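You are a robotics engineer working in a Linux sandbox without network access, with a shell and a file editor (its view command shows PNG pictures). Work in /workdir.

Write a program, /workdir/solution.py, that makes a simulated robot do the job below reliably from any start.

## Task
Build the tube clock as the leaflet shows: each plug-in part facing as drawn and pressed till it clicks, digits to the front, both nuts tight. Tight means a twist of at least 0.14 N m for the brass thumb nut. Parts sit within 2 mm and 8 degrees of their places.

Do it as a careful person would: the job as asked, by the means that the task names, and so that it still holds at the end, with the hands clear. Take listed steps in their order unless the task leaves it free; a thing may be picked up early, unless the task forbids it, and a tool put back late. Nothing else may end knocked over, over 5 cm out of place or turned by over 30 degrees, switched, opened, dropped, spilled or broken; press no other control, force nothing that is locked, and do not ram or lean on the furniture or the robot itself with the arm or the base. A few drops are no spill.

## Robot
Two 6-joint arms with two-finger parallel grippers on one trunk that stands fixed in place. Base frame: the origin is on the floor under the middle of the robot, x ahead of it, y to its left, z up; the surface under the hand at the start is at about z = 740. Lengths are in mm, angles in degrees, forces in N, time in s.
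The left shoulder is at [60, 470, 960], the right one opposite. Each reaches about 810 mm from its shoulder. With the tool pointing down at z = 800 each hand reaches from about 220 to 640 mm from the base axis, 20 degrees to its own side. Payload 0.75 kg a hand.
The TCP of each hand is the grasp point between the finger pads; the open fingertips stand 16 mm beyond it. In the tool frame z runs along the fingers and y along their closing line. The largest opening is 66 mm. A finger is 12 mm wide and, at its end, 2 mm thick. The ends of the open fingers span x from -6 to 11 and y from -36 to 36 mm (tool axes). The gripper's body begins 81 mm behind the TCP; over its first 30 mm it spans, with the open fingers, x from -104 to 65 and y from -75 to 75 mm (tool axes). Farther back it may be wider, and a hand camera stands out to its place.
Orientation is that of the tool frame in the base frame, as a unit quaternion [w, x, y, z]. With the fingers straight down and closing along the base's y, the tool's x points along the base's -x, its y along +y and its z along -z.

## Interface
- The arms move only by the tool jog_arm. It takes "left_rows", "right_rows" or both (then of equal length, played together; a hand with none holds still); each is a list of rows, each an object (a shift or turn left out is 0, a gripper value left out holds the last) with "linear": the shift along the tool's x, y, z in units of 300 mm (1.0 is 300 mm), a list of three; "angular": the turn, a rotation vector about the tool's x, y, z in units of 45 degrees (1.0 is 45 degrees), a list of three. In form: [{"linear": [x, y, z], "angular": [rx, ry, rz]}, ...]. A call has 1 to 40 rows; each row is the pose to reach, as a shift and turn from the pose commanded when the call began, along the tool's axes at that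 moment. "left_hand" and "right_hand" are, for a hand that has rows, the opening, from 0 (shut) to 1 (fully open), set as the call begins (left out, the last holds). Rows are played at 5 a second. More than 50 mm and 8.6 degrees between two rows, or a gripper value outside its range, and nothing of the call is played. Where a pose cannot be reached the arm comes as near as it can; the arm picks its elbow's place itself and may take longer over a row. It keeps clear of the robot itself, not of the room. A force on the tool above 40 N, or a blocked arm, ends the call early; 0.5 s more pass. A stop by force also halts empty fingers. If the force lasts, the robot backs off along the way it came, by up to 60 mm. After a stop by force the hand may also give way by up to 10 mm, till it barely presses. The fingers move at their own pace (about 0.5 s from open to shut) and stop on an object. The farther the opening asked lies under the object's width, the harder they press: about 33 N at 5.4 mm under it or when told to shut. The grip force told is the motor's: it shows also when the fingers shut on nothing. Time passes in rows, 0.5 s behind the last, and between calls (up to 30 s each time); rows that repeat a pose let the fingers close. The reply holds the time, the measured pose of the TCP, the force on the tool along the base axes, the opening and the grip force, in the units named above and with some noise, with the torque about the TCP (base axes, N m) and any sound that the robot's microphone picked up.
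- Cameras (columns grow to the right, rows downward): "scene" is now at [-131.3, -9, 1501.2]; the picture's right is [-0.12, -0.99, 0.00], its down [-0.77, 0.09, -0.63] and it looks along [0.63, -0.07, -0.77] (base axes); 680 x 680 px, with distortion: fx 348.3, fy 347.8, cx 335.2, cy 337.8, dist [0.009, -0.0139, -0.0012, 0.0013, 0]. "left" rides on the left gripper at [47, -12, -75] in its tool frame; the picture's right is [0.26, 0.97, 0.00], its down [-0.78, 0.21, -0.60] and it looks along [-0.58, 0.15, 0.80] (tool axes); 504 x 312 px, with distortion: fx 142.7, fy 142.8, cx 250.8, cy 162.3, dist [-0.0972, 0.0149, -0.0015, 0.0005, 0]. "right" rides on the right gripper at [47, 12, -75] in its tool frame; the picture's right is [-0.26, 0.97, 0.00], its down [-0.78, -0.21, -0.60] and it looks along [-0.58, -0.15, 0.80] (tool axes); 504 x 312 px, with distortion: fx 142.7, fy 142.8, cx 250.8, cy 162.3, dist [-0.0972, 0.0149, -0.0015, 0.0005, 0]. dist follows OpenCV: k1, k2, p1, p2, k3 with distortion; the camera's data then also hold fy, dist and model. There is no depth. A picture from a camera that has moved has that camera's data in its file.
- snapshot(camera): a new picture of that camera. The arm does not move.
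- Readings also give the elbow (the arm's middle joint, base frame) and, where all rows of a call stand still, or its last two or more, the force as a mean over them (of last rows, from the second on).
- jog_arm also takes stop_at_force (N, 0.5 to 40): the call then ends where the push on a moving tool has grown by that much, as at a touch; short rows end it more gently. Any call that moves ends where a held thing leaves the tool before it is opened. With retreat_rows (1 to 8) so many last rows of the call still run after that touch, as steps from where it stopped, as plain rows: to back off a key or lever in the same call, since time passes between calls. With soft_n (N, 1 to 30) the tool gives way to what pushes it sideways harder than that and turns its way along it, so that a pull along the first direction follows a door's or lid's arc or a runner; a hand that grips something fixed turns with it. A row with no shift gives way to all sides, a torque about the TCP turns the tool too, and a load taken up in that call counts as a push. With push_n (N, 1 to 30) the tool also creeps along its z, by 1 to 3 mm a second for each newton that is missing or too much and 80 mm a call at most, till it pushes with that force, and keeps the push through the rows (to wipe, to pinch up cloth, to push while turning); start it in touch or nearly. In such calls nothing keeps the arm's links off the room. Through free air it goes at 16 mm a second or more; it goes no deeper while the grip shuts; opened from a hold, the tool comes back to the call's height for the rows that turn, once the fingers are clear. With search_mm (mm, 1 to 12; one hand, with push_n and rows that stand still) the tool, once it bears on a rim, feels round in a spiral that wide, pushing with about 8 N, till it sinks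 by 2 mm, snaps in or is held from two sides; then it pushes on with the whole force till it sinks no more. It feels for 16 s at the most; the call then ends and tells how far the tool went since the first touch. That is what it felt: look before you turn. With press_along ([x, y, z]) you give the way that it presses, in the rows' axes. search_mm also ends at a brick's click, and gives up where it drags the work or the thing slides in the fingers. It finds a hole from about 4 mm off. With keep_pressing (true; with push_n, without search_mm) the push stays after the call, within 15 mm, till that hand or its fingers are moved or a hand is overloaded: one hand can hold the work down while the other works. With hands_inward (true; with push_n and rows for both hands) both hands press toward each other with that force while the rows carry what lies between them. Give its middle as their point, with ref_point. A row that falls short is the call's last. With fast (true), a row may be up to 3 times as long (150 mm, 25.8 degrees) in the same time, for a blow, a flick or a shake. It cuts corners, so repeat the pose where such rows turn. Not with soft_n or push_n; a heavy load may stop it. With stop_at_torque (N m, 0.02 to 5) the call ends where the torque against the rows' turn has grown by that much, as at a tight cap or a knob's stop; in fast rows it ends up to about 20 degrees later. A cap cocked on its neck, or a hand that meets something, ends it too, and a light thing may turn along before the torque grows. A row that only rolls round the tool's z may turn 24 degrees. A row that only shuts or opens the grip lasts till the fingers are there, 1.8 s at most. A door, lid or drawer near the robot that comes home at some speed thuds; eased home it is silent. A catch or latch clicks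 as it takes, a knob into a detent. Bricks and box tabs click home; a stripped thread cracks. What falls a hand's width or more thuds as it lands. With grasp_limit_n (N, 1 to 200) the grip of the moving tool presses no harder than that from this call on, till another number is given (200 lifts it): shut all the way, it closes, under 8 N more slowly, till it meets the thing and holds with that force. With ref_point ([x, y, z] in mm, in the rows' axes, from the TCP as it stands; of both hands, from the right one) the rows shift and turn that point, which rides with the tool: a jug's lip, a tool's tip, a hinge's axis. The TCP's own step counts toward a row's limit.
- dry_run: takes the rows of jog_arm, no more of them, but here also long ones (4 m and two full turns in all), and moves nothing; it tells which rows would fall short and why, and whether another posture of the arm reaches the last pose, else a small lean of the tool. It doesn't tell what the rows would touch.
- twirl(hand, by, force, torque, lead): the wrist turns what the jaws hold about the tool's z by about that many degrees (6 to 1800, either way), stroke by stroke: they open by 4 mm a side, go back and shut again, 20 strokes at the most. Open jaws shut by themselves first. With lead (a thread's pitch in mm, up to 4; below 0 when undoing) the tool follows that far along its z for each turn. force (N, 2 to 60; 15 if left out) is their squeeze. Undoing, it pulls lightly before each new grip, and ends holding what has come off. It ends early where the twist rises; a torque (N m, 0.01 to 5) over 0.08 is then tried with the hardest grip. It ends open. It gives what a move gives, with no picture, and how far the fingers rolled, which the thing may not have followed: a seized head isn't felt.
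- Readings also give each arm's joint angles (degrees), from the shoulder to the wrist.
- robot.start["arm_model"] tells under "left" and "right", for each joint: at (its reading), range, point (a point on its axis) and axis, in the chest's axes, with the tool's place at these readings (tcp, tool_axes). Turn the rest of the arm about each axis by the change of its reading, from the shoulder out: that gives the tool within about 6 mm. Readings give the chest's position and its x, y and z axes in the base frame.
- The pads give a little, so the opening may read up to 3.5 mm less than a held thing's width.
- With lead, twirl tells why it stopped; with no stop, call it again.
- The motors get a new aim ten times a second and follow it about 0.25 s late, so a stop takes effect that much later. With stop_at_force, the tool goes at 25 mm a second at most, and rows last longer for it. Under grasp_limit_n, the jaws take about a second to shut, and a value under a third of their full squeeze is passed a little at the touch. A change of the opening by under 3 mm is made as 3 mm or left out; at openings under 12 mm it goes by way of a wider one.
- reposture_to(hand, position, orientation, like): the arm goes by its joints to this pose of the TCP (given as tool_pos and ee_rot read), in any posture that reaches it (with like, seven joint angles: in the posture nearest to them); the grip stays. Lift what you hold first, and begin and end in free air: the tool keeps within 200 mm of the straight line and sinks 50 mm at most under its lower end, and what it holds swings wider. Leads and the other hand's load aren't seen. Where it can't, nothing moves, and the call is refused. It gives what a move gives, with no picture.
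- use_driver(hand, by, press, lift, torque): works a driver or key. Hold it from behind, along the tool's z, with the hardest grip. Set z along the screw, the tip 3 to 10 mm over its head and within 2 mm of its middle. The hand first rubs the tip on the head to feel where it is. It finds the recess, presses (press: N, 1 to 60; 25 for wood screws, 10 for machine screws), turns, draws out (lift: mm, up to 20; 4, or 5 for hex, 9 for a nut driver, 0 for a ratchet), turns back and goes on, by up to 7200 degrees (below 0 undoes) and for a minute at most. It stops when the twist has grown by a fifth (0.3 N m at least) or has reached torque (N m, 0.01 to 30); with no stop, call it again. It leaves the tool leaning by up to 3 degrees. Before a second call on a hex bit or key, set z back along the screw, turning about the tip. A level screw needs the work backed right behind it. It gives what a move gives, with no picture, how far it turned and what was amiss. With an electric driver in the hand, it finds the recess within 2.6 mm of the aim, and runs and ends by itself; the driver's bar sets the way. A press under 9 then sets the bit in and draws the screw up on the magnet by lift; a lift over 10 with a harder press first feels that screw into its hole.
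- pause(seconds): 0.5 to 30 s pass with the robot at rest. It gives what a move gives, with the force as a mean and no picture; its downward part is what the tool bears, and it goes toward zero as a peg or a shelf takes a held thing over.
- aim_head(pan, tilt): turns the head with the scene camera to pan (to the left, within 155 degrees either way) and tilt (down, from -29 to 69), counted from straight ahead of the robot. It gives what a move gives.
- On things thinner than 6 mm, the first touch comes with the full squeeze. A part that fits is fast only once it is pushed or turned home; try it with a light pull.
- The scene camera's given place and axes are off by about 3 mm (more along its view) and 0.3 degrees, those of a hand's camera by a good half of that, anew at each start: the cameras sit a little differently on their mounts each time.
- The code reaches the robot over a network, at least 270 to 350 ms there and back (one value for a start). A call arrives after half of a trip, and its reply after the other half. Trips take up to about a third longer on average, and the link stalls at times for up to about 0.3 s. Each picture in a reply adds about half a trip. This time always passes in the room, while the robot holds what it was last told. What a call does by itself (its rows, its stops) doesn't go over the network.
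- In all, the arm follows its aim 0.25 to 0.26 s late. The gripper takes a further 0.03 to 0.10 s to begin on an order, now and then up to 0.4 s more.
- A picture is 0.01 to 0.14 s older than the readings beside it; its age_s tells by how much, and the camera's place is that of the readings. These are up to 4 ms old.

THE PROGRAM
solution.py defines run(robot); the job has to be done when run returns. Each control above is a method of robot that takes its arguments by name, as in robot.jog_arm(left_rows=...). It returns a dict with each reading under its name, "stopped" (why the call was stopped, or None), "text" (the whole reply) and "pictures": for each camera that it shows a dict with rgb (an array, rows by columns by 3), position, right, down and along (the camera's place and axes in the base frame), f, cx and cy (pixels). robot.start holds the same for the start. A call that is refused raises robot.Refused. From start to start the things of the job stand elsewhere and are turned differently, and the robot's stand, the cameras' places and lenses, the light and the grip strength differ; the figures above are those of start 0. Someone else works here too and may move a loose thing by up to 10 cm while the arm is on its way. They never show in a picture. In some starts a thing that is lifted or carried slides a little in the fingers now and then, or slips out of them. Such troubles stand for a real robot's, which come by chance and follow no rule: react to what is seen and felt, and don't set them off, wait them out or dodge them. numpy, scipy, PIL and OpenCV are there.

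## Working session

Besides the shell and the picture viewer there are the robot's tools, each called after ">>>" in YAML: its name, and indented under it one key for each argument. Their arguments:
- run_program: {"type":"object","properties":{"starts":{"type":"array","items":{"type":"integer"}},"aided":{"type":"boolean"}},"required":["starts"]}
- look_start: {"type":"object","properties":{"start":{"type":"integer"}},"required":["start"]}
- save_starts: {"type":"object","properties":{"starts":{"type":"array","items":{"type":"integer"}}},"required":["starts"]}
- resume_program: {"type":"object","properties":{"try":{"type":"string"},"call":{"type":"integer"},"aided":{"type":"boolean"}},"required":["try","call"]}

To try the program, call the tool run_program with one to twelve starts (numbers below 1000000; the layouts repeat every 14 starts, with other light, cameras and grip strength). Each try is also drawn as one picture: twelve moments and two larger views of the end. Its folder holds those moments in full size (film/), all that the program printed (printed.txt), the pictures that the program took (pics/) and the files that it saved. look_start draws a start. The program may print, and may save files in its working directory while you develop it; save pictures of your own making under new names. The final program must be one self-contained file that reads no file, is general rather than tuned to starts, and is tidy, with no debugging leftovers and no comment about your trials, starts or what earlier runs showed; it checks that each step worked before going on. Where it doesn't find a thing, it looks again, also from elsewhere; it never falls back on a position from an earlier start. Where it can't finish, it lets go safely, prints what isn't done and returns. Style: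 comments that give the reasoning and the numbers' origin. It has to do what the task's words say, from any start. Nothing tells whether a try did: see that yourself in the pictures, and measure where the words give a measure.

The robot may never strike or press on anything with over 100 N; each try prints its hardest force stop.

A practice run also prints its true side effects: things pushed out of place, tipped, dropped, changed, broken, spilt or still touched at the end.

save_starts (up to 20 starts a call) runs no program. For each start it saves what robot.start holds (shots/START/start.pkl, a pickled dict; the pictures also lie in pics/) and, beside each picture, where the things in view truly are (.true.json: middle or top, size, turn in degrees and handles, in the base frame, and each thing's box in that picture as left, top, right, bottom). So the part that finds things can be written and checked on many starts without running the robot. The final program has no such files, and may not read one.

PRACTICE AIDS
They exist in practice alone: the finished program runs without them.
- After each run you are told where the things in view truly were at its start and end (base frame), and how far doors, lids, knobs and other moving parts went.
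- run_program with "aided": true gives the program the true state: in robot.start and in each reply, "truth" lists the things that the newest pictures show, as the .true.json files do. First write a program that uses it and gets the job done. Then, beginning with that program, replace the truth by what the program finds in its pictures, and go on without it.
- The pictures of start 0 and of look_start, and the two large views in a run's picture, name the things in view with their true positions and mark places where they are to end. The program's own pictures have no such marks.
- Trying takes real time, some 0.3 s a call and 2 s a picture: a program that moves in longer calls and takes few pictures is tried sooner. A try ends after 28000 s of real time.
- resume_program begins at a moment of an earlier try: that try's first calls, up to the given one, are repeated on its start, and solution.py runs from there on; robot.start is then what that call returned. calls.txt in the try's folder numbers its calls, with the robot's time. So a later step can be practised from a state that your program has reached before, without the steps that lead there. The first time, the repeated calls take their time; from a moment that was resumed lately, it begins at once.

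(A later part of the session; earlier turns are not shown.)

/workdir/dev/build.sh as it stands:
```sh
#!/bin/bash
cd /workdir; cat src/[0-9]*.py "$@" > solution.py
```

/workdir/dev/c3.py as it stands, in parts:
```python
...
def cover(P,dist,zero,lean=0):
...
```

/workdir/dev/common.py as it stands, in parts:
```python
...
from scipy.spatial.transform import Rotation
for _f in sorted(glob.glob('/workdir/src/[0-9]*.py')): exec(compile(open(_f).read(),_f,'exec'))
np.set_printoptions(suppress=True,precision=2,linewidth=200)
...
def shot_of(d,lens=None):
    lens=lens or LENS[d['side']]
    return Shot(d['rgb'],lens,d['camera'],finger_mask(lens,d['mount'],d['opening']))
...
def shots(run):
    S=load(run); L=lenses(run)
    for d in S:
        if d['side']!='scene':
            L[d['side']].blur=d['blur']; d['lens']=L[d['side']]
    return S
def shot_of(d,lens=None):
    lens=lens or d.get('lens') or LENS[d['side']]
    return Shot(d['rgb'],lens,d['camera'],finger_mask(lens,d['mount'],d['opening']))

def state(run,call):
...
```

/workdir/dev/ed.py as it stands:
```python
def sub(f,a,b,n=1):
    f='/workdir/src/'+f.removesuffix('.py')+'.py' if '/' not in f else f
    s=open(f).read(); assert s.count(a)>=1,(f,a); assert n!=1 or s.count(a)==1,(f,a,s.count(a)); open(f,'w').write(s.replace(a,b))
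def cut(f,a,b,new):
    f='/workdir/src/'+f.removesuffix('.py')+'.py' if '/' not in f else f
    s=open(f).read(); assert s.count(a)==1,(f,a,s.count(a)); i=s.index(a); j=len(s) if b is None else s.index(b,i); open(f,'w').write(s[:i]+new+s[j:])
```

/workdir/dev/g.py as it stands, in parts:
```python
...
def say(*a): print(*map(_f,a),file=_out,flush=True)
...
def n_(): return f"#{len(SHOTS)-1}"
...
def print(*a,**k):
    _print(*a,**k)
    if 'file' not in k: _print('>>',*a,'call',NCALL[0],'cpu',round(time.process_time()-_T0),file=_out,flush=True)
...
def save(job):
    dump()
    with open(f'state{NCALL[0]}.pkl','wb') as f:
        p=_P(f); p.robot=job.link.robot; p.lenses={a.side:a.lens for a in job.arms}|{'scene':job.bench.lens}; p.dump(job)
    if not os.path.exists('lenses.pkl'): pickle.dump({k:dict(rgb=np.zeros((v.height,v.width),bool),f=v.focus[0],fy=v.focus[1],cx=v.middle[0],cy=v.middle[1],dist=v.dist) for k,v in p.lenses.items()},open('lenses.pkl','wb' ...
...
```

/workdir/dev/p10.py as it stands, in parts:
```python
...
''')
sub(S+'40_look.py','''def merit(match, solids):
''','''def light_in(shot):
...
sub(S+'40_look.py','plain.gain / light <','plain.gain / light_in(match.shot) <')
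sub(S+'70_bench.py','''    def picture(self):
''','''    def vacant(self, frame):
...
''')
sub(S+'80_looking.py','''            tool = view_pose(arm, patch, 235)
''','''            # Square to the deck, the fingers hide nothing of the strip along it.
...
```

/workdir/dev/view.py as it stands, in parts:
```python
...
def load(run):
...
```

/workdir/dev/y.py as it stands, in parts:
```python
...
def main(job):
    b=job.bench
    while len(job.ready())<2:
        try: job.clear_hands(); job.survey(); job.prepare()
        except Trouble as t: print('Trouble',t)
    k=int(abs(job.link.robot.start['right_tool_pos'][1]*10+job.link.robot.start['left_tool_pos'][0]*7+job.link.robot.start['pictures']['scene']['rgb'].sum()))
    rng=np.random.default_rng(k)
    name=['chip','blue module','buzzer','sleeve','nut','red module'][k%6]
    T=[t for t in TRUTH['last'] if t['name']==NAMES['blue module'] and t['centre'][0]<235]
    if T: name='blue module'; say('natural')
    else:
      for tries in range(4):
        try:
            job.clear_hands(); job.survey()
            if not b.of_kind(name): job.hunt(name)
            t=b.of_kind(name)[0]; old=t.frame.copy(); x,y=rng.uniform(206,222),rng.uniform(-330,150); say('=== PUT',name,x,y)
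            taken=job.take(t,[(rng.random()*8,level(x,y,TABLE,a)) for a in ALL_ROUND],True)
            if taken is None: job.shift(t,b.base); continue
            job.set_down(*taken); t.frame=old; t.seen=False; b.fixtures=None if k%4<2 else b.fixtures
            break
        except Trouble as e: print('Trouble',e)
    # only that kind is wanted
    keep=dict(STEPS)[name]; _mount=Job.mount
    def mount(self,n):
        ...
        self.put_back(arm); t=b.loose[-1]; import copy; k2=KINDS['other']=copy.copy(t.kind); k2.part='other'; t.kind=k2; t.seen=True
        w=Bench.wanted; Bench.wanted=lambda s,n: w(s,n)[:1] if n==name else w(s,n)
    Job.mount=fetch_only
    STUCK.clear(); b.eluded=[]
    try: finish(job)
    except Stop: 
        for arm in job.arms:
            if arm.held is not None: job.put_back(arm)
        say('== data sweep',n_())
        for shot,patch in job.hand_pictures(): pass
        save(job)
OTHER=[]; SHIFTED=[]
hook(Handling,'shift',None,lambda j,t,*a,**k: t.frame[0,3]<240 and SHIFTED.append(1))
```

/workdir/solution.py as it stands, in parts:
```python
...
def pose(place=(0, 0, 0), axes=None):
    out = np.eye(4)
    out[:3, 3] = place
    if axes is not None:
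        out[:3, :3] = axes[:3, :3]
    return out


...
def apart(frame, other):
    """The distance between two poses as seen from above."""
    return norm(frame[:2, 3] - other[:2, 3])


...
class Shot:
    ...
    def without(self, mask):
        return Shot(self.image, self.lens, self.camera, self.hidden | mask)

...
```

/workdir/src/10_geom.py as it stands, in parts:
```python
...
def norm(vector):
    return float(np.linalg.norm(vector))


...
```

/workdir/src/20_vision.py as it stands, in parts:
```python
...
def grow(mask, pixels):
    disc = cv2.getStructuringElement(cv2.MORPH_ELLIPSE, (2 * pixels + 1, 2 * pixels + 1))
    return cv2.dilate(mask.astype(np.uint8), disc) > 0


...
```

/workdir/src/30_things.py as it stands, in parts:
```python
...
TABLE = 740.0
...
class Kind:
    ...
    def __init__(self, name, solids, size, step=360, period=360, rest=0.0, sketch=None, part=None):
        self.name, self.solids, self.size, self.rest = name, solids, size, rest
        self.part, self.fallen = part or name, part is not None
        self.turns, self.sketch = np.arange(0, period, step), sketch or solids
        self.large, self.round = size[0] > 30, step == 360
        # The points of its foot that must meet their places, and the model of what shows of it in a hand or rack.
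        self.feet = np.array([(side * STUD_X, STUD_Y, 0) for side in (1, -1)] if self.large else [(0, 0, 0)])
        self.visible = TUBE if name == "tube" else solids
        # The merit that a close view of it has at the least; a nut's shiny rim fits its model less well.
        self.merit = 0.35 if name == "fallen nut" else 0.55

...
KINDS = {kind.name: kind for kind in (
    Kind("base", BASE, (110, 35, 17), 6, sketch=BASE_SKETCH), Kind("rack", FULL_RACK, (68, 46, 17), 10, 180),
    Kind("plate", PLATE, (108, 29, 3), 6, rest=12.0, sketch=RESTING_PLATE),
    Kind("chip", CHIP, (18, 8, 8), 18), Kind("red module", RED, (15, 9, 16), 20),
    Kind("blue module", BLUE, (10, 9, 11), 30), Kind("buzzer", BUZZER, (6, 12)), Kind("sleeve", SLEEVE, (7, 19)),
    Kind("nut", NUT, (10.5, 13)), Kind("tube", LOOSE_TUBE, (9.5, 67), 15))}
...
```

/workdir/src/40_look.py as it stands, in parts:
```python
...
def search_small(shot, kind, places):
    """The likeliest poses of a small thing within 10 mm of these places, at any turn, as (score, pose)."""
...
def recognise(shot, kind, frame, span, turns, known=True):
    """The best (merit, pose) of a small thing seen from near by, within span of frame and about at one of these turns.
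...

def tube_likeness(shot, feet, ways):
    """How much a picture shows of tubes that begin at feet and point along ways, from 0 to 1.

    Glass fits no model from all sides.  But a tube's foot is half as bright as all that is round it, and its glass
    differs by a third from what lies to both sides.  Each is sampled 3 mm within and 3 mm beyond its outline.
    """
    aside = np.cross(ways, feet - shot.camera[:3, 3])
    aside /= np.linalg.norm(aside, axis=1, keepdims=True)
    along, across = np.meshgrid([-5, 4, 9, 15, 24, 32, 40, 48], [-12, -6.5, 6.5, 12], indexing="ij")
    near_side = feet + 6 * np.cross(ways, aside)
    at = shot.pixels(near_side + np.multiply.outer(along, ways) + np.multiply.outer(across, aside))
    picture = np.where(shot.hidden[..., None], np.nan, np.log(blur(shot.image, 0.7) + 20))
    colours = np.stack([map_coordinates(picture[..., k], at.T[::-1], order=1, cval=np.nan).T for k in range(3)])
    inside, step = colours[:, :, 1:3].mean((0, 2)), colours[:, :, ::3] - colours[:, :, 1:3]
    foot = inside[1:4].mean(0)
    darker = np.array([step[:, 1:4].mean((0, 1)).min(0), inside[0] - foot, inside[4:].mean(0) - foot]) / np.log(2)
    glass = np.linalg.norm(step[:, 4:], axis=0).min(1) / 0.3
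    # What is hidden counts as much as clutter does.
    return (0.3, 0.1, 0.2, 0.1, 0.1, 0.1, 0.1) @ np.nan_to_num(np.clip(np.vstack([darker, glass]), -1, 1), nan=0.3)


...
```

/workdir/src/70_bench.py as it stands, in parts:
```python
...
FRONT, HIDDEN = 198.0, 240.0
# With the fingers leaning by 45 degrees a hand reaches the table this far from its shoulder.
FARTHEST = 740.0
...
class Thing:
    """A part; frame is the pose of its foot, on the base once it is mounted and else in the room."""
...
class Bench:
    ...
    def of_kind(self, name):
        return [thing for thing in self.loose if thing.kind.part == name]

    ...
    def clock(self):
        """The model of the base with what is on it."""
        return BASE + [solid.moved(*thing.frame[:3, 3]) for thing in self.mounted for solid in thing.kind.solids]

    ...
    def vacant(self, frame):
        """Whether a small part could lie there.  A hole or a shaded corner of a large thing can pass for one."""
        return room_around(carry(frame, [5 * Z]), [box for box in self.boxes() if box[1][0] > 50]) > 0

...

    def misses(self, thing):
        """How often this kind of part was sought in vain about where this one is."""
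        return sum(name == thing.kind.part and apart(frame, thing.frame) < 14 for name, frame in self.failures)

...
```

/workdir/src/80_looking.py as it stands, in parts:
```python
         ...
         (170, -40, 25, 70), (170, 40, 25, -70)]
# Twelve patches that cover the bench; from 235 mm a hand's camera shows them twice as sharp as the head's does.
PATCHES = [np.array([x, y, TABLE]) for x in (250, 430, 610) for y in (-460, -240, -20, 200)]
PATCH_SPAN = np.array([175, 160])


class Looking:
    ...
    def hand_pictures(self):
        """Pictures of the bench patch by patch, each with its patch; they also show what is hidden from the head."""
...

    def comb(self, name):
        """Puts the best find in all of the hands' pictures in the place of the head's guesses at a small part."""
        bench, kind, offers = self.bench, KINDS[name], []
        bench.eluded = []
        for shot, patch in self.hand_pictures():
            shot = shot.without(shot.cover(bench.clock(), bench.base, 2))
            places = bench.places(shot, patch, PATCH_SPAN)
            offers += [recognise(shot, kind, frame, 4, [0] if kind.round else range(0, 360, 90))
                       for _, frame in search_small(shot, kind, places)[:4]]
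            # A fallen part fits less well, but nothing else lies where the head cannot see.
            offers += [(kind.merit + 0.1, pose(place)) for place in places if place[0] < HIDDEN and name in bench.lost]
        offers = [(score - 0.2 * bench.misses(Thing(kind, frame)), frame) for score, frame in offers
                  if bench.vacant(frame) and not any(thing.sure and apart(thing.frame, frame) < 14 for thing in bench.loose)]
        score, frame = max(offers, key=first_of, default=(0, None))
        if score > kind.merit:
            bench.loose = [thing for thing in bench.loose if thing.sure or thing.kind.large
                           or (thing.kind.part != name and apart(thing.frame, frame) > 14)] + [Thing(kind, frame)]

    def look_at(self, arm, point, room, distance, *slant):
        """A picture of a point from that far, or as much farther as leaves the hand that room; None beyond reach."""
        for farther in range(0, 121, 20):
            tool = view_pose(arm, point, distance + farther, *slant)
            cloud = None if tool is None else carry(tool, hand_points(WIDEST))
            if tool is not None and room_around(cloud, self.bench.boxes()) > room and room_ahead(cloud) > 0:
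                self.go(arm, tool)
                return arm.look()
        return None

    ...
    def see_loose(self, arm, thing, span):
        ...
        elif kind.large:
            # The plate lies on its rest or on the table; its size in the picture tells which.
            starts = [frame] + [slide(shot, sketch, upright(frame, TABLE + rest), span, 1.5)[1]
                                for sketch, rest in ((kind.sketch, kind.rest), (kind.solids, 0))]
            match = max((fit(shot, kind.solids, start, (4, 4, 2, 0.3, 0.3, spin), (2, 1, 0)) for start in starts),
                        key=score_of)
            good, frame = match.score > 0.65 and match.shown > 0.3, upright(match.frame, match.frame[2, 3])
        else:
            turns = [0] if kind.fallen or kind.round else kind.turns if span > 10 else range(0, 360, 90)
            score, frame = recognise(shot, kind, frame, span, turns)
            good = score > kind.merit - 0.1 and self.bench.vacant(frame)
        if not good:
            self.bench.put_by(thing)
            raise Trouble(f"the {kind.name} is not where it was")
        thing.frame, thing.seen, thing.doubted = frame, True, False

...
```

```bash
cd /workdir/dev; export OMP_NUM_THREADS=1; cat > c5.py <<'E'
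from common import *
O=pickle.load(open('comb0.pkl','rb'))+pickle.load(open('comb1.pkl','rb')); C={}
for run,name,offers in sorted(O,key=lambda o:o[1]):
    if name not in ('chip','blue module','buzzer'): continue
    if run not in C: C[run]=shots(run)
    kind=KINDS[name]; row=[]
    for m,sc,g,k,v,what in sorted(offers,key=first_of,reverse=True):
        if not v or m<.6: continue
        sh=shot_of(C[run][k]); ins=sh.cover(kind.solids,g,0); ring=grow(ins,5)&~grow(ins,2)
        if not ins.any(): continue
        col=sh.image[ring]; med=np.median(col,0)
        plain=(np.linalg.norm(col-med,axis=1)<0.25*norm(med)).mean()
        own=np.median(sh.image[ins],0); away=(np.linalg.norm(col-own,axis=1)>0.5*norm(med-own)).mean()
        row.append('%.2f %.2f %.2f %s'%(m,plain,away,'OK' if name in what else what[0][:4] if what else '%.0f,%.0f'%tuple(g[:2,3])))
    print(run[-2:],name[:4],' | '.join(row[:7]))
E
python c5.py
```

```text
86 blue 0.84 0.07 0.84 511,-598 | 0.83 0.98 1.00 red  | 0.74 0.61 0.96 589,126 | 0.74 0.65 0.95 587,120 | 0.74 0.64 0.87 509,-547 | 0.74 0.80 0.68 795,-379 | 0.69 1.00 1.00 slee
53 blue 0.94 0.97 1.00 OK | 0.85 0.64 0.64 478,-537 | 0.79 0.32 0.95 510,-284 | 0.74 0.75 0.75 slee | 0.74 0.63 0.74 513,-548 | 0.71 0.84 0.87 555,-544 | 0.68 0.91 0.92 chip
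55 blue 0.93 0.48 1.00 OK | 0.93 0.91 1.00 OK | 0.78 0.33 1.00 556,-573 | 0.72 0.86 0.89 red  | 0.67 0.64 0.72 514,-546 | 0.65 0.91 0.86 557,-543 | 0.62 0.78 0.82 773,-542
65 blue 0.96 0.93 0.96 OK | 0.69 1.00 1.00 slee | 0.68 0.80 0.78 787,-518 | 0.67 0.83 0.97 red 
48 blue 0.95 1.00 1.00 OK | 0.82 0.73 0.97 red  | 0.79 0.08 0.69 512,-598 | 0.79 1.00 1.00 slee | 0.75 0.55 0.79 605,-6 | 0.72 0.82 0.82 763,-544 | 0.72 0.21 1.00 766,-590
65 blue 0.96 0.89 0.89 OK | 0.66 1.00 1.00 slee
86 buzz 0.93 1.00 0.99 OK | 0.85 0.77 0.91 680,-215 | 0.81 0.59 0.75 505,-595 | 0.80 0.96 0.96 549,-540 | 0.77 0.64 0.94 586,122 | 0.77 0.64 0.93 slee | 0.77 0.84 0.99 red 
53 buzz 0.98 1.00 1.00 OK | 0.82 0.42 0.55 550,-568 | 0.82 0.72 1.00 blue | 0.80 0.99 0.99 550,-540 | 0.76 0.68 0.97 517,283 | 0.76 0.24 0.93 539,-281 | 0.62 0.38 0.69 483,-537
55 buzz 0.86 0.82 1.00 blue | 0.84 0.75 0.95 450,142 | 0.70 0.52 0.84 775,-539 | 0.67 0.95 0.99 551,-539 | 0.65 0.38 0.97 558,-566
65 buzz 0.98 1.00 1.00 OK | 0.97 1.00 1.00 OK | 0.77 0.84 1.00 blue | 0.77 0.74 0.83 786,-514 | 0.73 0.55 0.64 567,155 | 0.71 0.67 0.72 731,-181 | 0.66 0.82 0.96 slee
48 buzz 0.98 1.00 1.00 OK | 0.96 1.00 1.00 slee | 0.91 1.00 1.00 OK | 0.85 0.79 1.00 red  | 0.85 0.80 1.00 blue | 0.83 0.98 0.99 slee | 0.79 0.80 0.95 slee
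65 buzz 0.98 1.00 0.99 OK | 0.97 1.00 1.00 OK | 0.80 0.56 0.64 567,155 | 0.77 0.59 0.96 red  | 0.76 0.65 0.73 731,-182 | 0.73 0.83 1.00 blue | 0.69 0.83 0.97 slee
86 chip 0.84 0.57 0.57 508,254 | 0.83 1.00 1.00 OK | 0.83 0.03 1.00 760,-593 | 0.78 0.66 0.66 507,-553 | 0.76 0.71 0.95 581,115 | 0.71 0.62 0.96 549,-553 | 0.71 0.67 0.94 775,-429
53 chip 0.92 1.00 1.00 OK | 0.91 1.00 1.00 OK | 0.85 0.70 0.70 505,-551 | 0.84 0.71 0.73 537,-281 | 0.84 0.53 0.84 264,5 | 0.83 0.28 0.93 264,26 | 0.83 0.13 0.98 762,-594
55 chip 0.84 0.68 0.68 510,-551 | 0.77 0.16 1.00 767,-592 | 0.70 0.31 0.94 267,-9 | 0.68 0.85 0.84 773,-542 | 0.66 0.51 0.96 597,-53 | 0.65 0.59 0.98 307,92 | 0.65 1.00 0.99 OK
65 chip 0.83 0.37 0.93 266,32 | 0.77 0.67 0.69 743,-177 | 0.76 0.18 0.96 267,5 | 0.75 0.67 0.65 792,-525 | 0.73 0.99 1.00 OK | 0.68 0.74 0.98 387,159 | 0.65 0.54 0.93 496,-620
48 chip 0.88 0.60 0.84 275,-162 | 0.81 0.99 0.95 OK | 0.79 0.54 0.74 245,14 | 0.78 0.46 0.90 683,-401 | 0.77 1.00 1.00 slee | 0.74 0.79 0.84 760,-553 | 0.71 0.28 0.91 255,-45
65 chip 0.82 0.52 0.82 267,55 | 0.78 0.67 0.68 744,-177 | 0.75 0.67 0.69 743,-177 | 0.72 0.20 0.95 267,10 | 0.71 0.93 1.00 OK | 0.69 0.55 0.90 496,-621 | 0.68 0.81 0.91 377,245
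```

```bash
cd /workdir/dev; export OMP_NUM_THREADS=1; cat > p11.py <<'E'
from ed import *
S='/workdir/src/'
sub(S+'40_look.py','''def tube_likeness(''','''def crowding(shot, kind, frame):
    """The share of a ring round a find that is not of one colour: near 0 for a loose part, 0.3 or more at an edge."""
    body = shot.cover(kind.solids, frame, 2)
    ring = shot.image[grow(body, 3) & ~body]
    if not len(ring):
        return 1.0
    usual = np.median(ring, 0)
    return float((np.linalg.norm(ring - usual, axis=1) > 0.25 * norm(usual)).mean())


def tube_likeness(''')
cut(S+'80_looking.py','    def comb(self, name):','    def look_at(','''    def comb(self, name):
        """Puts the best find in all of the hands' pictures in the place of the head's guesses at a small part."""
        bench, kind = self.bench, KINDS[name]
        bench.eluded = []
        offers = [(score - 0.2 * bench.misses(Thing(kind, frame)), frame)
                  for shot, patch in self.hand_pictures() for score, frame in bench.finds(shot, kind, patch)]
        score, frame = max(offers, key=first_of, default=(0, None))
        if score > kind.merit - 0.1:
            bench.loose = [thing for thing in bench.loose if thing.sure or thing.kind.large
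                           or (thing.kind.part != name and apart(thing.frame, frame) > 14)] + [Thing(kind, frame)]

''')
sub(S+'70_bench.py','''    def misses(self, thing):
''','''    def finds(self, shot, kind, patch):
        """Where a hand's picture of a patch may show a small part, as (score, pose).

        A find is left out where a part of another kind is known, unless that kind fits there less well.
        """
        shot = shot.without(shot.cover(self.clock(), self.base, 2))
        places, finds = self.places(shot, patch, PATCH_SPAN), []
        for _, frame in search_small(shot, kind, places)[:4]:
            score, frame = recognise(shot, kind, frame, 4, kind.quarters)
            rivals = [thing for thing in self.loose if thing.kind is not kind and apart(thing.frame, frame) < 14]
            if not any(thing.sure or thing.kind.large
                       or recognise(shot, thing.kind, thing.frame, 10, thing.kind.quarters)[0] > score
                       for thing in rivals):
                finds.append((score - 0.5 * crowding(shot, kind, frame), frame))
        # A fallen part fits less well, but nothing else lies where the head cannot see.
        finds += [(kind.merit + 0.1, pose(place)) for place in places if place[0] < HIDDEN and kind.name in self.lost]
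        return [(score, frame) for score, frame in finds if self.vacant(frame)]

    def misses(self, thing):
''')
sub(S+'80_looking.py','''# Twelve patches that cover the bench; from 235 mm a hand's camera shows them twice as sharp as the head's does.
PATCHES = [np.array([x, y, TABLE]) for x in (250, 430, 610) for y in (-460, -240, -20, 200)]
PATCH_SPAN = np.array([175, 160])
''','')
sub(S+'70_bench.py','''# With the fingers leaning by 45''','''# Twelve patches that cover the bench; from 235 mm a hand's camera shows them twice as sharp as the head's does.
PATCHES = [np.array([x, y, TABLE]) for x in (250, 440, 630) for y in (-460, -240, -20, 200)]
PATCH_SPAN = np.array([175, 160])
# With the fingers leaning by 45''')
sub(S+'30_things.py','''        self.large, self.round = size[0] > 30, step == 360
''','''        self.large, self.round = size[0] > 30, step == 360
        self.quarters = [0] if self.round else [0, 90, 180, 270]
''')
sub(S+'80_looking.py','''turns = [0] if kind.fallen or kind.round else kind.turns if span > 10 else range(0, 360, 90)''','''turns = [0] if kind.fallen else kind.turns if span > 10 else kind.quarters''')
E
python p11.py; sed -n '/^def grow/,/^def /p' ../src/*.py | head -8; grep -n "quarters" ../src/*.py | cut -c1-150
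python - <<'E'
from ed import *
sub('y.py',"['chip','blue module','buzzer','sleeve','nut','red module'][k%6]","['chip','blue module','buzzer','chip','buzzer','red module'][k%6]")
sub('y.py',"rng.uniform(-330,150)","rng.uniform(-250,150)")
sub('y.py',"""        say('== data sweep',n_())
        for shot,patch in job.hand_pictures(): pass
        save(job)
""","")
E
cat > c6.py <<'E'
from common import *
import types
job=state('069_start48',129); b=job.bench; b.link.arms=job.arms; S=shots('069_start48')
job.hand_pictures=lambda: ((shot_of(S[33+k]),p) for k,p in enumerate(PATCHES))
for n in ('buzzer','chip'):
    b.loose=[t for t in b.loose if t.kind.name!=n]
    job.comb(n); print(n,[t.frame[:2,3] for t in b.of_kind(n)],[t.kind.name for t in b.loose])
E
python c6.py; cd ..; dev/build.sh; awk 'length>120' solution.py; dev/build.sh dev/g.py dev/y.py
```

```text
def grow(mask, pixels):
    disc = cv2.getStructuringElement(cv2.MORPH_ELLIPSE, (2 * pixels + 1, 2 * pixels + 1))
    return cv2.dilate(mask.astype(np.uint8), disc) > 0


class Lens:
    """A camera's pixels and their rays, with OpenCV's distortion model."""

../src/30_things.py:100:        self.quarters = [0] if self.round else [0, 90, 180, 270]
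../src/40_look.py:171:    scale, quarters = shot.lens.focus[0] / norm(frame[:3, 3] - shot.camera[:3, 3]), {}
../src/40_look.py:174:        quarters.setdefault(round(yaw / 90) % 4, []).append(found)
../src/40_look.py:175:    starts = [max(quarter, key=first_of)[1] for quarter in quarters.values()]
../src/40_look.py:177:        patterns = [slide(shot, kind.solids, frame @ level(0, 0, 0, 90 * quarter), 8 * scale) for quarter in quarters]
../src/70_bench.py:217:            score, frame = recognise(shot, kind, frame, 4, kind.quarters)
../src/70_bench.py:220:                       or recognise(shot, thing.kind, thing.frame, 10, thing.kind.quarters)[0] > score
../src/80_looking.py:239:            turns = [0] if kind.fallen else kind.turns if span > 10 else kind.quarters
buzzer [array([393.73, -39.67])] ['tube', 'tube', 'tube', 'tube', 'tube', 'tube', 'sleeve', 'sleeve', 'red module', 'blue module', 'nut', 'nut', 'plate', 'chip', 'buzzer']
chip [array([207.86, 148.52])] ['tube', 'tube', 'tube', 'tube', 'tube', 'tube', 'sleeve', 'sleeve', 'red module', 'blue module', 'nut', 'nut', 'plate', 'buzzer', 'chip']
Traceback (most recent call last):
  File "<stdin>", line 2, in <module>
  File "/workdir/dev/ed.py", line 3, in sub
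    s=open(f).read(); assert s.count(a)>=1,(f,a); assert n!=1 or s.count(a)==1,(f,a,s.count(a)); open(f,'w').write(s.replace(a,b))
      ~~~~^^^
FileNotFoundError: [Errno 2] No such file or directory: '/workdir/src/y.py'
```

```bash
cd /workdir/dev; python - <<'E'
from ed import *
Y='/workdir/dev/y.py'
sub(Y,"['chip','blue module','buzzer','sleeve','nut','red module'][k%6]","['chip','blue module','buzzer','chip','buzzer','red module'][k%6]")
sub(Y,"rng.uniform(-330,150)","rng.uniform(-250,150)")
sub(Y,"""        say('== data sweep',n_())
        for shot,patch in job.hand_pictures(): pass
        save(job)
""","")
E
cd ..; dev/build.sh dev/g.py dev/y.py; python -m py_compile solution.py && echo ok
```

```text
ok
```

>>> run_program:
  starts: [86,79,65,62,48,55,59,73]
  aided: true

```text
start 86: the program ran to its end; ended at 591 s after 205 calls; force stops 0; side effects: none; picture: runs/071_start86/film.png
truly, at the start (base frame, mm): clock base middle [379.0, 91.0, 764.0], turned 174.0 degrees; gold cover plate middle [632.0, 31.0, 753.0], turned -77.0 degrees; black sleeve middle [499.0, -94.0, 749.0], turned 99.0 degrees; black sleeve middle [668.0, -220.0, 749.0], turned 145.0 degrees; controller chip middle [476.0, -176.0, 744.0], turned 81.0 degrees; red power module middle [540.0, -108.0, 748.0], turned 18.0 degrees; blue timer module middle [285.0, -76.0, 746.0], turned -132.0 degrees; brass thumb nut middle [530.0, -187.0, 746.0], turned 118.0 degrees; brass thumb nut middle [618.0, -185.0, 746.0], turned -106.0 degrees; digit tube middle [526.0, 293.0, 778.0], turned -45.0 degrees; digit tube middle [554.0, 256.0, 778.0], turned -67.0 degrees; digit tube middle [581.0, 219.0, 778.0], turned -28.0 degrees; digit tube middle [568.0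, 324.0, 778.0], turned -58.0 degrees; digit tube middle [595.0, 287.0, 778.0], turned -41.0 degrees; digit tube middle [623.0, 250.0, 778.0], turned -81.0 degrees; tube rack middle [574.0, 271.0, 748.0], turned -53.0 degrees
truly, at the end (base frame, mm): clock base middle [347.0, -21.0, 764.0], turned -80.0 degrees; gold cover plate middle [632.0, 31.0, 753.0], turned -77.0 degrees; black sleeve middle [499.0, -94.0, 749.0], turned 99.0 degrees; black sleeve middle [668.0, -220.0, 749.0], turned 145.0 degrees; controller chip middle [476.0, -176.0, 744.0], turned 81.0 degrees; red power module middle [293.0, -198.0, 748.0], turned 90.0 degrees; blue timer module middle [285.0, -76.0, 746.0], turned -132.0 degrees; brass thumb nut middle [530.0, -187.0, 746.0], turned 118.0 degrees; brass thumb nut middle [618.0, -185.0, 746.0], turned -106.0 degrees; digit tube middle [526.0, 293.0, 778.0], turned -45.0 degrees; digit tube middle [554.0, 256.0, 778.0], turned -67.0 degrees; digit tube middle [581.0, 219.0, 778.0], turned -28.0 degrees; digit tube middle [568.0, 324.0, 778.0], turned -58.0 degrees; digit tube middle [595.0, 287.0, 778.0], turned -41.0 degrees; digit tube middle [623.0, 250.0, 778.0], turned -81.0 degrees; key switch middle [545.0, -351.0, 748.0], turned -100.0 degrees
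Trouble: the red module is not where it was.
Trouble: the red module is out of reach.
Trouble: no red module lies there.

start 79: the program ran to its end; ended at 511 s after 195 calls; force stops 0; side effects: none; picture: runs/071_start79/film.png
truly, at the start (base frame, mm): clock base middle [319.0, -158.0, 764.0], turned -97.0 degrees; gold cover plate middle [591.0, 47.0, 753.0], turned -91.0 degrees; black sleeve middle [444.0, -260.0, 749.0], turned -166.0 degrees; black sleeve middle [409.0, -56.0, 749.0], turned -157.0 degrees; controller chip middle [451.0, 43.0, 744.0], turned 75.0 degrees; red power module middle [472.0, -114.0, 748.0], turned -15.0 degrees; blue timer module middle [653.0, -415.0, 746.0], turned 104.0 degrees; brass thumb nut middle [563.0, -254.0, 746.0], turned -18.0 degrees; brass thumb nut middle [659.0, -135.0, 746.0], turned -87.0 degrees; digit tube middle [400.0, 260.0, 778.0], turned -77.0 degrees; digit tube middle [404.0, 214.0, 778.0], turned -99.0 degrees; digit tube middle [408.0, 168.0, 778.0], turned -60.0 degrees; digit tube middle [451.0, 265.0, 778.0], turned -90.0 degrees; digit tube middle [456.0, 219.0, 778.0], turned -73.0 degrees; digit tube middle [460.0, 173.0, 778.0], turned -113.0 degrees; tube rack middle [430.0, 216.0, 748.0], turned -85.0 degrees
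truly, at the end (base frame, mm): clock base middle [301.0, -24.0, 764.0], turned -90.0 degrees; gold cover plate middle [591.0, 47.0, 753.0], turned -91.0 degrees; black sleeve middle [444.0, -260.0, 749.0], turned -166.0 degrees; black sleeve middle [409.0, -56.0, 749.0], turned -157.0 degrees; controller chip middle [451.0, 43.0, 744.0], turned 75.0 degrees; red power module middle [472.0, -114.0, 748.0], turned -15.0 degrees; blue timer module middle [653.0, -415.0, 746.0], turned 104.0 degrees; round buzzer middle [291.0, -202.0, 746.0], turned -57.0 degrees; brass thumb nut middle [563.0, -254.0, 746.0], turned -18.0 degrees; brass thumb nut middle [659.0, -135.0, 746.0], turned -87.0 degrees; digit tube middle [400.0, 260.0, 778.0], turned -77.0 degrees; digit tube middle [404.0, 214.0, 778.0], turned -99.0 degrees; digit tube middle [408.0, 168.0, 778.0], turned -60.0 degrees; digit tube middle [451.0, 265.0, 778.0], turned -90.0 degrees; digit tube middle [456.0, 219.0, 778.0], turned -73.0 degrees; digit tube middle [460.0, 173.0, 778.0], turned -113.0 degrees
Trouble: the buzzer is not where it was.
Trouble: the buzzer is not where it was.

start 65: the program ran to its end; ended at 439 s after 172 calls; force stops 0; side effects: none; picture: runs/071_start65/film.png
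truly, at the start (base frame, mm): clock base middle [319.0, -158.0, 764.0], turned -97.0 degrees; gold cover plate middle [591.0, 47.0, 753.0], turned -91.0 degrees; black sleeve middle [444.0, -260.0, 749.0], turned -166.0 degrees; black sleeve middle [409.0, -56.0, 749.0], turned -157.0 degrees; controller chip middle [451.0, 43.0, 744.0], turned 74.0 degrees; red power module middle [472.0, -114.0, 748.0], turned -15.0 degrees; blue timer module middle [653.0, -416.0, 746.0], turned 104.0 degrees; round buzzer middle [517.0, -122.0, 746.0], turned -25.0 degrees; brass thumb nut middle [563.0, -255.0, 746.0], turned -18.0 degrees; brass thumb nut middle [659.0, -135.0, 746.0], turned -87.0 degrees; digit tube middle [400.0, 260.0, 778.0], turned -77.0 degrees; digit tube middle [404.0, 214.0, 778.0], turned -99.0 degrees; digit tube middle [408.0, 168.0, 778.0], turned -60.0 degrees; digit tube middle [451.0, 264.0, 778.0], turned -90.0 degrees; digit tube middle [456.0, 219.0, 778.0], turned -73.0 degrees; digit tube middle [460.0, 173.0, 778.0], turned -113.0 degrees
truly, at the end (base frame, mm): clock base middle [305.0, -25.0, 764.0], turned -90.0 degrees; gold cover plate middle [591.0, 47.0, 753.0], turned -91.0 degrees; black sleeve middle [444.0, -260.0, 749.0], turned -166.0 degrees; black sleeve middle [409.0, -56.0, 749.0], turned -157.0 degrees; controller chip middle [451.0, 43.0, 744.0], turned 74.0 degrees; red power module middle [472.0, -114.0, 748.0], turned -15.0 degrees; blue timer module middle [653.0, -416.0, 746.0], turned 104.0 degrees; round buzzer middle [294.0, -202.0, 746.0], turned 5.0 degrees; brass thumb nut middle [563.0, -255.0, 746.0], turned -18.0 degrees; brass thumb nut middle [659.0, -135.0, 746.0], turned -87.0 degrees;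 digit tube middle [400.0, 260.0, 778.0], turned -77.0 degrees; digit tube middle [404.0, 214.0, 778.0], turned -99.0 degrees; digit tube middle [408.0, 168.0, 778.0], turned -60.0 degrees; digit tube middle [451.0, 264.0, 778.0], turned -90.0 degrees; digit tube middle [456.0, 219.0, 778.0], turned -73.0 degrees; digit tube middle [460.0, 173.0, 778.0], turned -113.0 degrees

start 62: the program ran to its end; ended at 601 s after 235 calls; force stops 0; side effects: none; picture: runs/071_start62/film.png
truly, at the start (base frame, mm): clock base middle [513.0, 69.0, 764.0], turned -96.0 degrees; gold cover plate middle [632.0, 96.0, 753.0], turned -96.0 degrees; black sleeve middle [415.0, -185.0, 749.0], turned 15.0 degrees; black sleeve middle [362.0, -196.0, 749.0], turned -161.0 degrees; controller chip middle [353.0, 21.0, 744.0], turned 77.0 degrees; red power module middle [514.0, -91.0, 748.0], turned 116.0 degrees; blue timer module middle [438.0, -74.0, 746.0], turned -103.0 degrees; round buzzer middle [390.0, -40.0, 746.0], turned 162.0 degrees; brass thumb nut middle [571.0, -205.0, 746.0], turned -110.0 degrees; brass thumb nut middle [654.0, -165.0, 746.0], turned -142.0 degrees; digit tube middle [462.0, 353.0, 778.0], turned -99.0 degrees; digit tube middle [448.0, 309.0, 778.0], turned -121.0 degrees; digit tube middle [435.0, 265.0, 778.0], turned -82.0 degrees; digit tube middle [511.0, 338.0, 778.0], turned -112.0 degrees; digit tube middle [498.0, 294.0, 778.0], turned -95.0 degrees; digit tube middle [485.0, 250.0, 778.0], turned -135.0 degrees
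truly, at the end (base frame, mm): clock base middle [300.0, -16.0, 764.0], turned -90.0 degrees; gold cover plate middle [632.0, 96.0, 753.0], turned -96.0 degrees; black sleeve middle [415.0, -185.0, 749.0], turned 15.0 degrees; black sleeve middle [362.0, -196.0, 749.0], turned -161.0 degrees; controller chip middle [415.0, 76.0, 744.0], turned 120.0 degrees; red power module middle [514.0, -91.0, 748.0], turned 116.0 degrees; blue timer module middle [438.0, -74.0, 746.0], turned -103.0 degrees; round buzzer middle [291.0, -195.0, 746.0], turned 117.0 degrees; brass thumb nut middle [571.0, -205.0, 746.0], turned -110.0 degrees; brass thumb nut middle [654.0, -165.0, 746.0], turned -142.0 degrees; digit tube middle [462.0, 353.0, 778.0], turned -99.0 degrees; digit tube middle [448.0, 309.0, 778.0], turned -121.0 degrees; digit tube middle [435.0, 265.0, 778.0], turned -82.0 degrees; digit tube middle [511.0, 338.0, 778.0], turned -112.0 degrees; digit tube middle [498.0, 294.0, 778.0], turned -95.0 degrees; digit tube middle [485.0, 250.0, 778.0], turned -135.0 degrees
Trouble: the buzzer is out of reach.
Trouble: the fallen buzzer is out of reach.
Trouble: no buzzer lies there.
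Trouble: the fallen buzzer is out of reach.
Trouble: no buzzer lies there.

start 48: the program ran to its end; ended at 1004 s after 402 calls; force stops 0; side effects: none; picture: runs/071_start48/film.png
truly, at the start (base frame, mm): clock base middle [513.0, 69.0, 764.0], turned -96.0 degrees; gold cover plate middle [632.0, 96.0, 753.0], turned -96.0 degrees; black sleeve middle [415.0, -185.0, 749.0], turned 15.0 degrees; black sleeve middle [362.0, -196.0, 749.0], turned -161.0 degrees; controller chip middle [353.0, 21.0, 744.0], turned 77.0 degrees; red power module middle [514.0, -91.0, 748.0], turned 116.0 degrees; blue timer module middle [438.0, -74.0, 746.0], turned -103.0 degrees; round buzzer middle [390.0, -40.0, 746.0], turned 162.0 degrees; brass thumb nut middle [571.0, -205.0, 746.0], turned -110.0 degrees; brass thumb nut middle [654.0, -165.0, 746.0], turned -142.0 degrees; digit tube middle [462.0, 353.0, 778.0], turned -99.0 degrees; digit tube middle [448.0, 309.0, 778.0], turned -121.0 degrees; digit tube middle [435.0, 265.0, 778.0], turned -82.0 degrees; digit tube middle [511.0, 338.0, 778.0], turned -112.0 degrees; digit tube middle [498.0, 294.0, 778.0], turned -95.0 degrees; digit tube middle [485.0, 250.0, 778.0], turned -135.0 degrees
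truly, at the end (base frame, mm): clock base middle [291.0, -64.0, 764.0], turned -80.0 degrees; gold cover plate middle [632.0, 96.0, 753.0], turned -96.0 degrees; black sleeve middle [415.0, -185.0, 749.0], turned 15.0 degrees; black sleeve middle [362.0, -196.0, 749.0], turned -161.0 degrees; controller chip middle [353.0, 21.0, 744.0], turned 77.0 degrees; red power module middle [514.0, -91.0, 748.0], turned 116.0 degrees; blue timer module middle [438.0, -74.0, 746.0], turned -103.0 degrees; round buzzer middle [289.0, -251.0, 746.0], turned -78.0 degrees; brass thumb nut middle [571.0, -205.0, 746.0], turned -110.0 degrees; brass thumb nut middle [654.0, -165.0, 746.0], turned -142.0 degrees; digit tube middle [462.0, 353.0, 778.0], turned -99.0 degrees; digit tube middle [448.0, 309.0, 778.0], turned -121.0 degrees; digit tube middle [435.0, 265.0, 778.0], turned -82.0 degrees; digit tube middle [511.0, 338.0, 778.0], turned -112.0 degrees; digit tube middle [498.0, 294.0, 778.0], turned -95.0 degrees; digit tube middle [485.0, 250.0, 778.0], turned -135.0 degrees
Trouble: the buzzer is not where it was.
Trouble: the buzzer is not where it was.
Trouble: the buzzer is not where it was.
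Trouble: no buzzer lies there.
Trouble: no buzzer lies there.
Trouble: no buzzer lies there.
Trouble: no buzzer lies there.
Trouble: no buzzer lies there.
Trouble: no buzzer lies there.
FAILED

start 55: the program ran to its end; ended at 523 s after 209 calls; force stops 0; side effects: none; picture: runs/071_start55/film.png
truly, at the start (base frame, mm): clock base middle [321.0, 82.0, 764.0], turned 69.0 degrees; gold cover plate middle [585.0, 39.0, 753.0], turned -69.0 degrees; black sleeve middle [308.0, -77.0, 749.0], turned -14.0 degrees; black sleeve middle [460.0, -87.0, 749.0], turned 94.0 degrees; controller chip middle [612.0, -195.0, 744.0], turned 129.0 degrees; red power module middle [718.0, -222.0, 748.0], turned -106.0 degrees; blue timer module middle [547.0, -266.0, 746.0], turned -115.0 degrees; round buzzer middle [431.0, 99.0, 746.0], turned -1.0 degrees; brass thumb nut middle [578.0, -108.0, 746.0], turned 135.0 degrees; brass thumb nut middle [619.0, -287.0, 746.0], turned -160.0 degrees; digit tube middle [615.0, 320.0, 778.0], turned -106.0 degrees; digit tube middle [597.0, 278.0, 778.0], turned -128.0 degrees; digit tube middle [578.0, 236.0, 778.0], turned -89.0 degrees; digit tube middle [663.0, 299.0, 778.0], turned -119.0 degrees; digit tube middle [644.0, 257.0, 778.0], turned -102.0 degrees; digit tube middle [626.0, 215.0, 778.0], turned -142.0 degrees
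truly, at the end (base frame, mm): clock base middle [298.0, -19.0, 764.0], turned -90.0 degrees; gold cover plate middle [585.0, 39.0, 753.0], turned -69.0 degrees; black sleeve middle [438.0, 151.0, 749.0], turned 17.0 degrees; black sleeve middle [460.0, -87.0, 749.0], turned 94.0 degrees; controller chip middle [612.0, -195.0, 744.0], turned 129.0 degrees; red power module middle [718.0, -222.0, 748.0], turned -106.0 degrees; blue timer module middle [547.0, -266.0, 746.0], turned -115.0 degrees; round buzzer middle [312.0, 148.0, 746.0], turned 78.0 degrees; brass thumb nut middle [578.0, -108.0, 746.0], turned 135.0 degrees; brass thumb nut middle [619.0, -287.0, 746.0], turned -160.0 degrees; digit tube middle [615.0, 320.0, 778.0], turned -106.0 degrees; digit tube middle [597.0, 278.0, 778.0], turned -128.0 degrees; digit tube middle [578.0, 236.0, 778.0], turned -89.0 degrees; digit tube middle [663.0, 299.0, 778.0], turned -119.0 degrees; digit tube middle [644.0, 257.0, 778.0], turned -102.0 degrees; digit tube middle [626.0, 215.0, 778.0], turned -142.0 degrees
Trouble: the buzzer is not where it was.
Trouble: the buzzer is not where it was.

start 59: the program ran to its end; ended at 1234 s after 395 calls; force stops 0; side effects: none; picture: runs/071_start59/film.png
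truly, at the start (base frame, mm): clock base middle [342.0, 34.0, 764.0], turned -97.0 degrees; gold cover plate middle [581.0, -183.0, 753.0], turned -87.0 degrees; black sleeve middle [531.0, -321.0, 749.0], turned -61.0 degrees; black sleeve middle [402.0, -107.0, 749.0], turned -158.0 degrees; controller chip middle [601.0, -464.0, 744.0], turned -64.0 degrees; red power module middle [513.0, -164.0, 748.0], turned 82.0 degrees; blue timer module middle [401.0, -186.0, 746.0], turned -144.0 degrees; brass thumb nut middle [591.0, -337.0, 746.0], turned -116.0 degrees; brass thumb nut middle [668.0, -280.0, 746.0], turned -100.0 degrees; digit tube middle [472.0, 145.0, 778.0], turned -83.0 degrees; digit tube middle [471.0, 99.0, 778.0], turned -105.0 degrees; digit tube middle [470.0, 53.0, 778.0], turned -66.0 degrees; digit tube middle [524.0, 144.0, 778.0], turned -96.0 degrees; digit tube middle [523.0, 98.0, 778.0], turned -79.0 degrees; digit tube middle [522.0, 52.0, 778.0], turned -119.0 degrees; tube rack middle [497.0, 99.0, 748.0], turned -91.0 degrees
truly, at the end (base frame, mm): clock base middle [342.0, 34.0, 764.0], turned -97.0 degrees; gold cover plate middle [581.0, -183.0, 753.0], turned -87.0 degrees; black sleeve middle [531.0, -321.0, 749.0], turned -61.0 degrees; black sleeve middle [402.0, -107.0, 749.0], turned -158.0 degrees; red power module middle [513.0, -164.0, 748.0], turned 82.0 degrees; blue timer module middle [401.0, -186.0, 746.0], turned -144.0 degrees; brass thumb nut middle [591.0, -337.0, 746.0], turned -116.0 degrees; brass thumb nut middle [668.0, -280.0, 746.0], turned -100.0 degrees; digit tube middle [472.0, 145.0, 778.0], turned -83.0 degrees; digit tube middle [471.0, 99.0, 778.0], turned -105.0 degrees; digit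 tube middle [470.0, 53.0, 778.0], turned -66.0 degrees; digit tube middle [524.0, 144.0, 778.0], turned -96.0 degrees; digit tube middle [523.0, 98.0, 778.0], turned -79.0 degrees; digit tube middle [522.0, 52.0, 778.0], turned -119.0 degrees; green solder spool middle [542.0, 340.0, 754.0], turned -75.0 degrees; blue tape gun middle [561.0, 439.0, 769.0], turned 10.0 degrees
Trouble: the chip is not square between the fingers.
Trouble: no steady view of the chip.
Trouble: no chip lies there.
Trouble: no steady view of the chip.
Trouble: no chip lies there.
Trouble: no chip lies there.
Trouble: no chip lies there.
Trouble: the fallen chip is not where it was.
Trouble: no chip lies there.
FAILED

start 73: the program ran to its end; ended at 484 s after 164 calls; force stops 0; side effects: none; picture: runs/071_start73/film.png
truly, at the start (base frame, mm): clock base middle [342.0, 34.0, 764.0], turned -97.0 degrees; gold cover plate middle [581.0, -183.0, 753.0], turned -87.0 degrees; black sleeve middle [531.0, -321.0, 749.0], turned -61.0 degrees; black sleeve middle [402.0, -107.0, 749.0], turned -158.0 degrees; controller chip middle [602.0, -464.0, 744.0], turned -64.0 degrees; red power module middle [513.0, -164.0, 748.0], turned 82.0 degrees; blue timer module middle [401.0, -186.0, 746.0], turned -144.0 degrees; brass thumb nut middle [591.0, -337.0, 746.0], turned -116.0 degrees; brass thumb nut middle [668.0, -279.0, 746.0], turned -100.0 degrees; digit tube middle [472.0, 146.0, 778.0], turned -83.0 degrees; digit tube middle [471.0, 100.0, 778.0], turned -105.0 degrees; digit tube middle [470.0, 54.0, 778.0], turned -66.0 degrees; digit tube middle [524.0, 144.0, 778.0], turned -96.0 degrees; digit tube middle [523.0, 98.0, 778.0], turned -79.0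 degrees; digit tube middle [522.0, 52.0, 778.0], turned -119.0 degrees; tube rack middle [497.0, 99.0, 748.0], turned -91.0 degrees
truly, at the end (base frame, mm): clock base middle [342.0, 34.0, 764.0], turned -97.0 degrees; gold cover plate middle [581.0, -183.0, 753.0], turned -87.0 degrees; black sleeve middle [531.0, -321.0, 749.0], turned -61.0 degrees; black sleeve middle [402.0, -107.0, 749.0], turned -158.0 degrees; controller chip middle [366.0, 220.0, 744.0], turned 151.0 degrees; red power module middle [513.0, -164.0, 748.0], turned 82.0 degrees; blue timer module middle [401.0, -186.0, 746.0], turned -144.0 degrees; brass thumb nut middle [591.0, -337.0, 746.0], turned -116.0 degrees; brass thumb nut middle [668.0, -279.0, 746.0], turned -100.0 degrees; digit tube middle [472.0, 146.0, 778.0], turned -83.0 degrees; digit tube middle [471.0, 100.0, 778.0], turned -105.0 degrees; digit tube middle [470.0, 54.0, 778.0], turned -66.0 degrees; digit tube middle [524.0, 144.0, 778.0], turned -96.0 degrees; digit tube middle [523.0, 98.0, 778.0], turned -79.0 degrees; digit tube middle [522.0, 52.0, 778.0], turned -119.0 degrees; tube rack middle [497.0, 99.0, 748.0], turned -91.0 degrees
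truly, parts that move: brown shipping carton right bottom flap turns from 90 (shut) to 0 (open) degrees: -0 at the start, -0 to -0 on the way, -0 at the end
Trouble: the chip is not where it was.
Trouble: the chip is not where it was.
```

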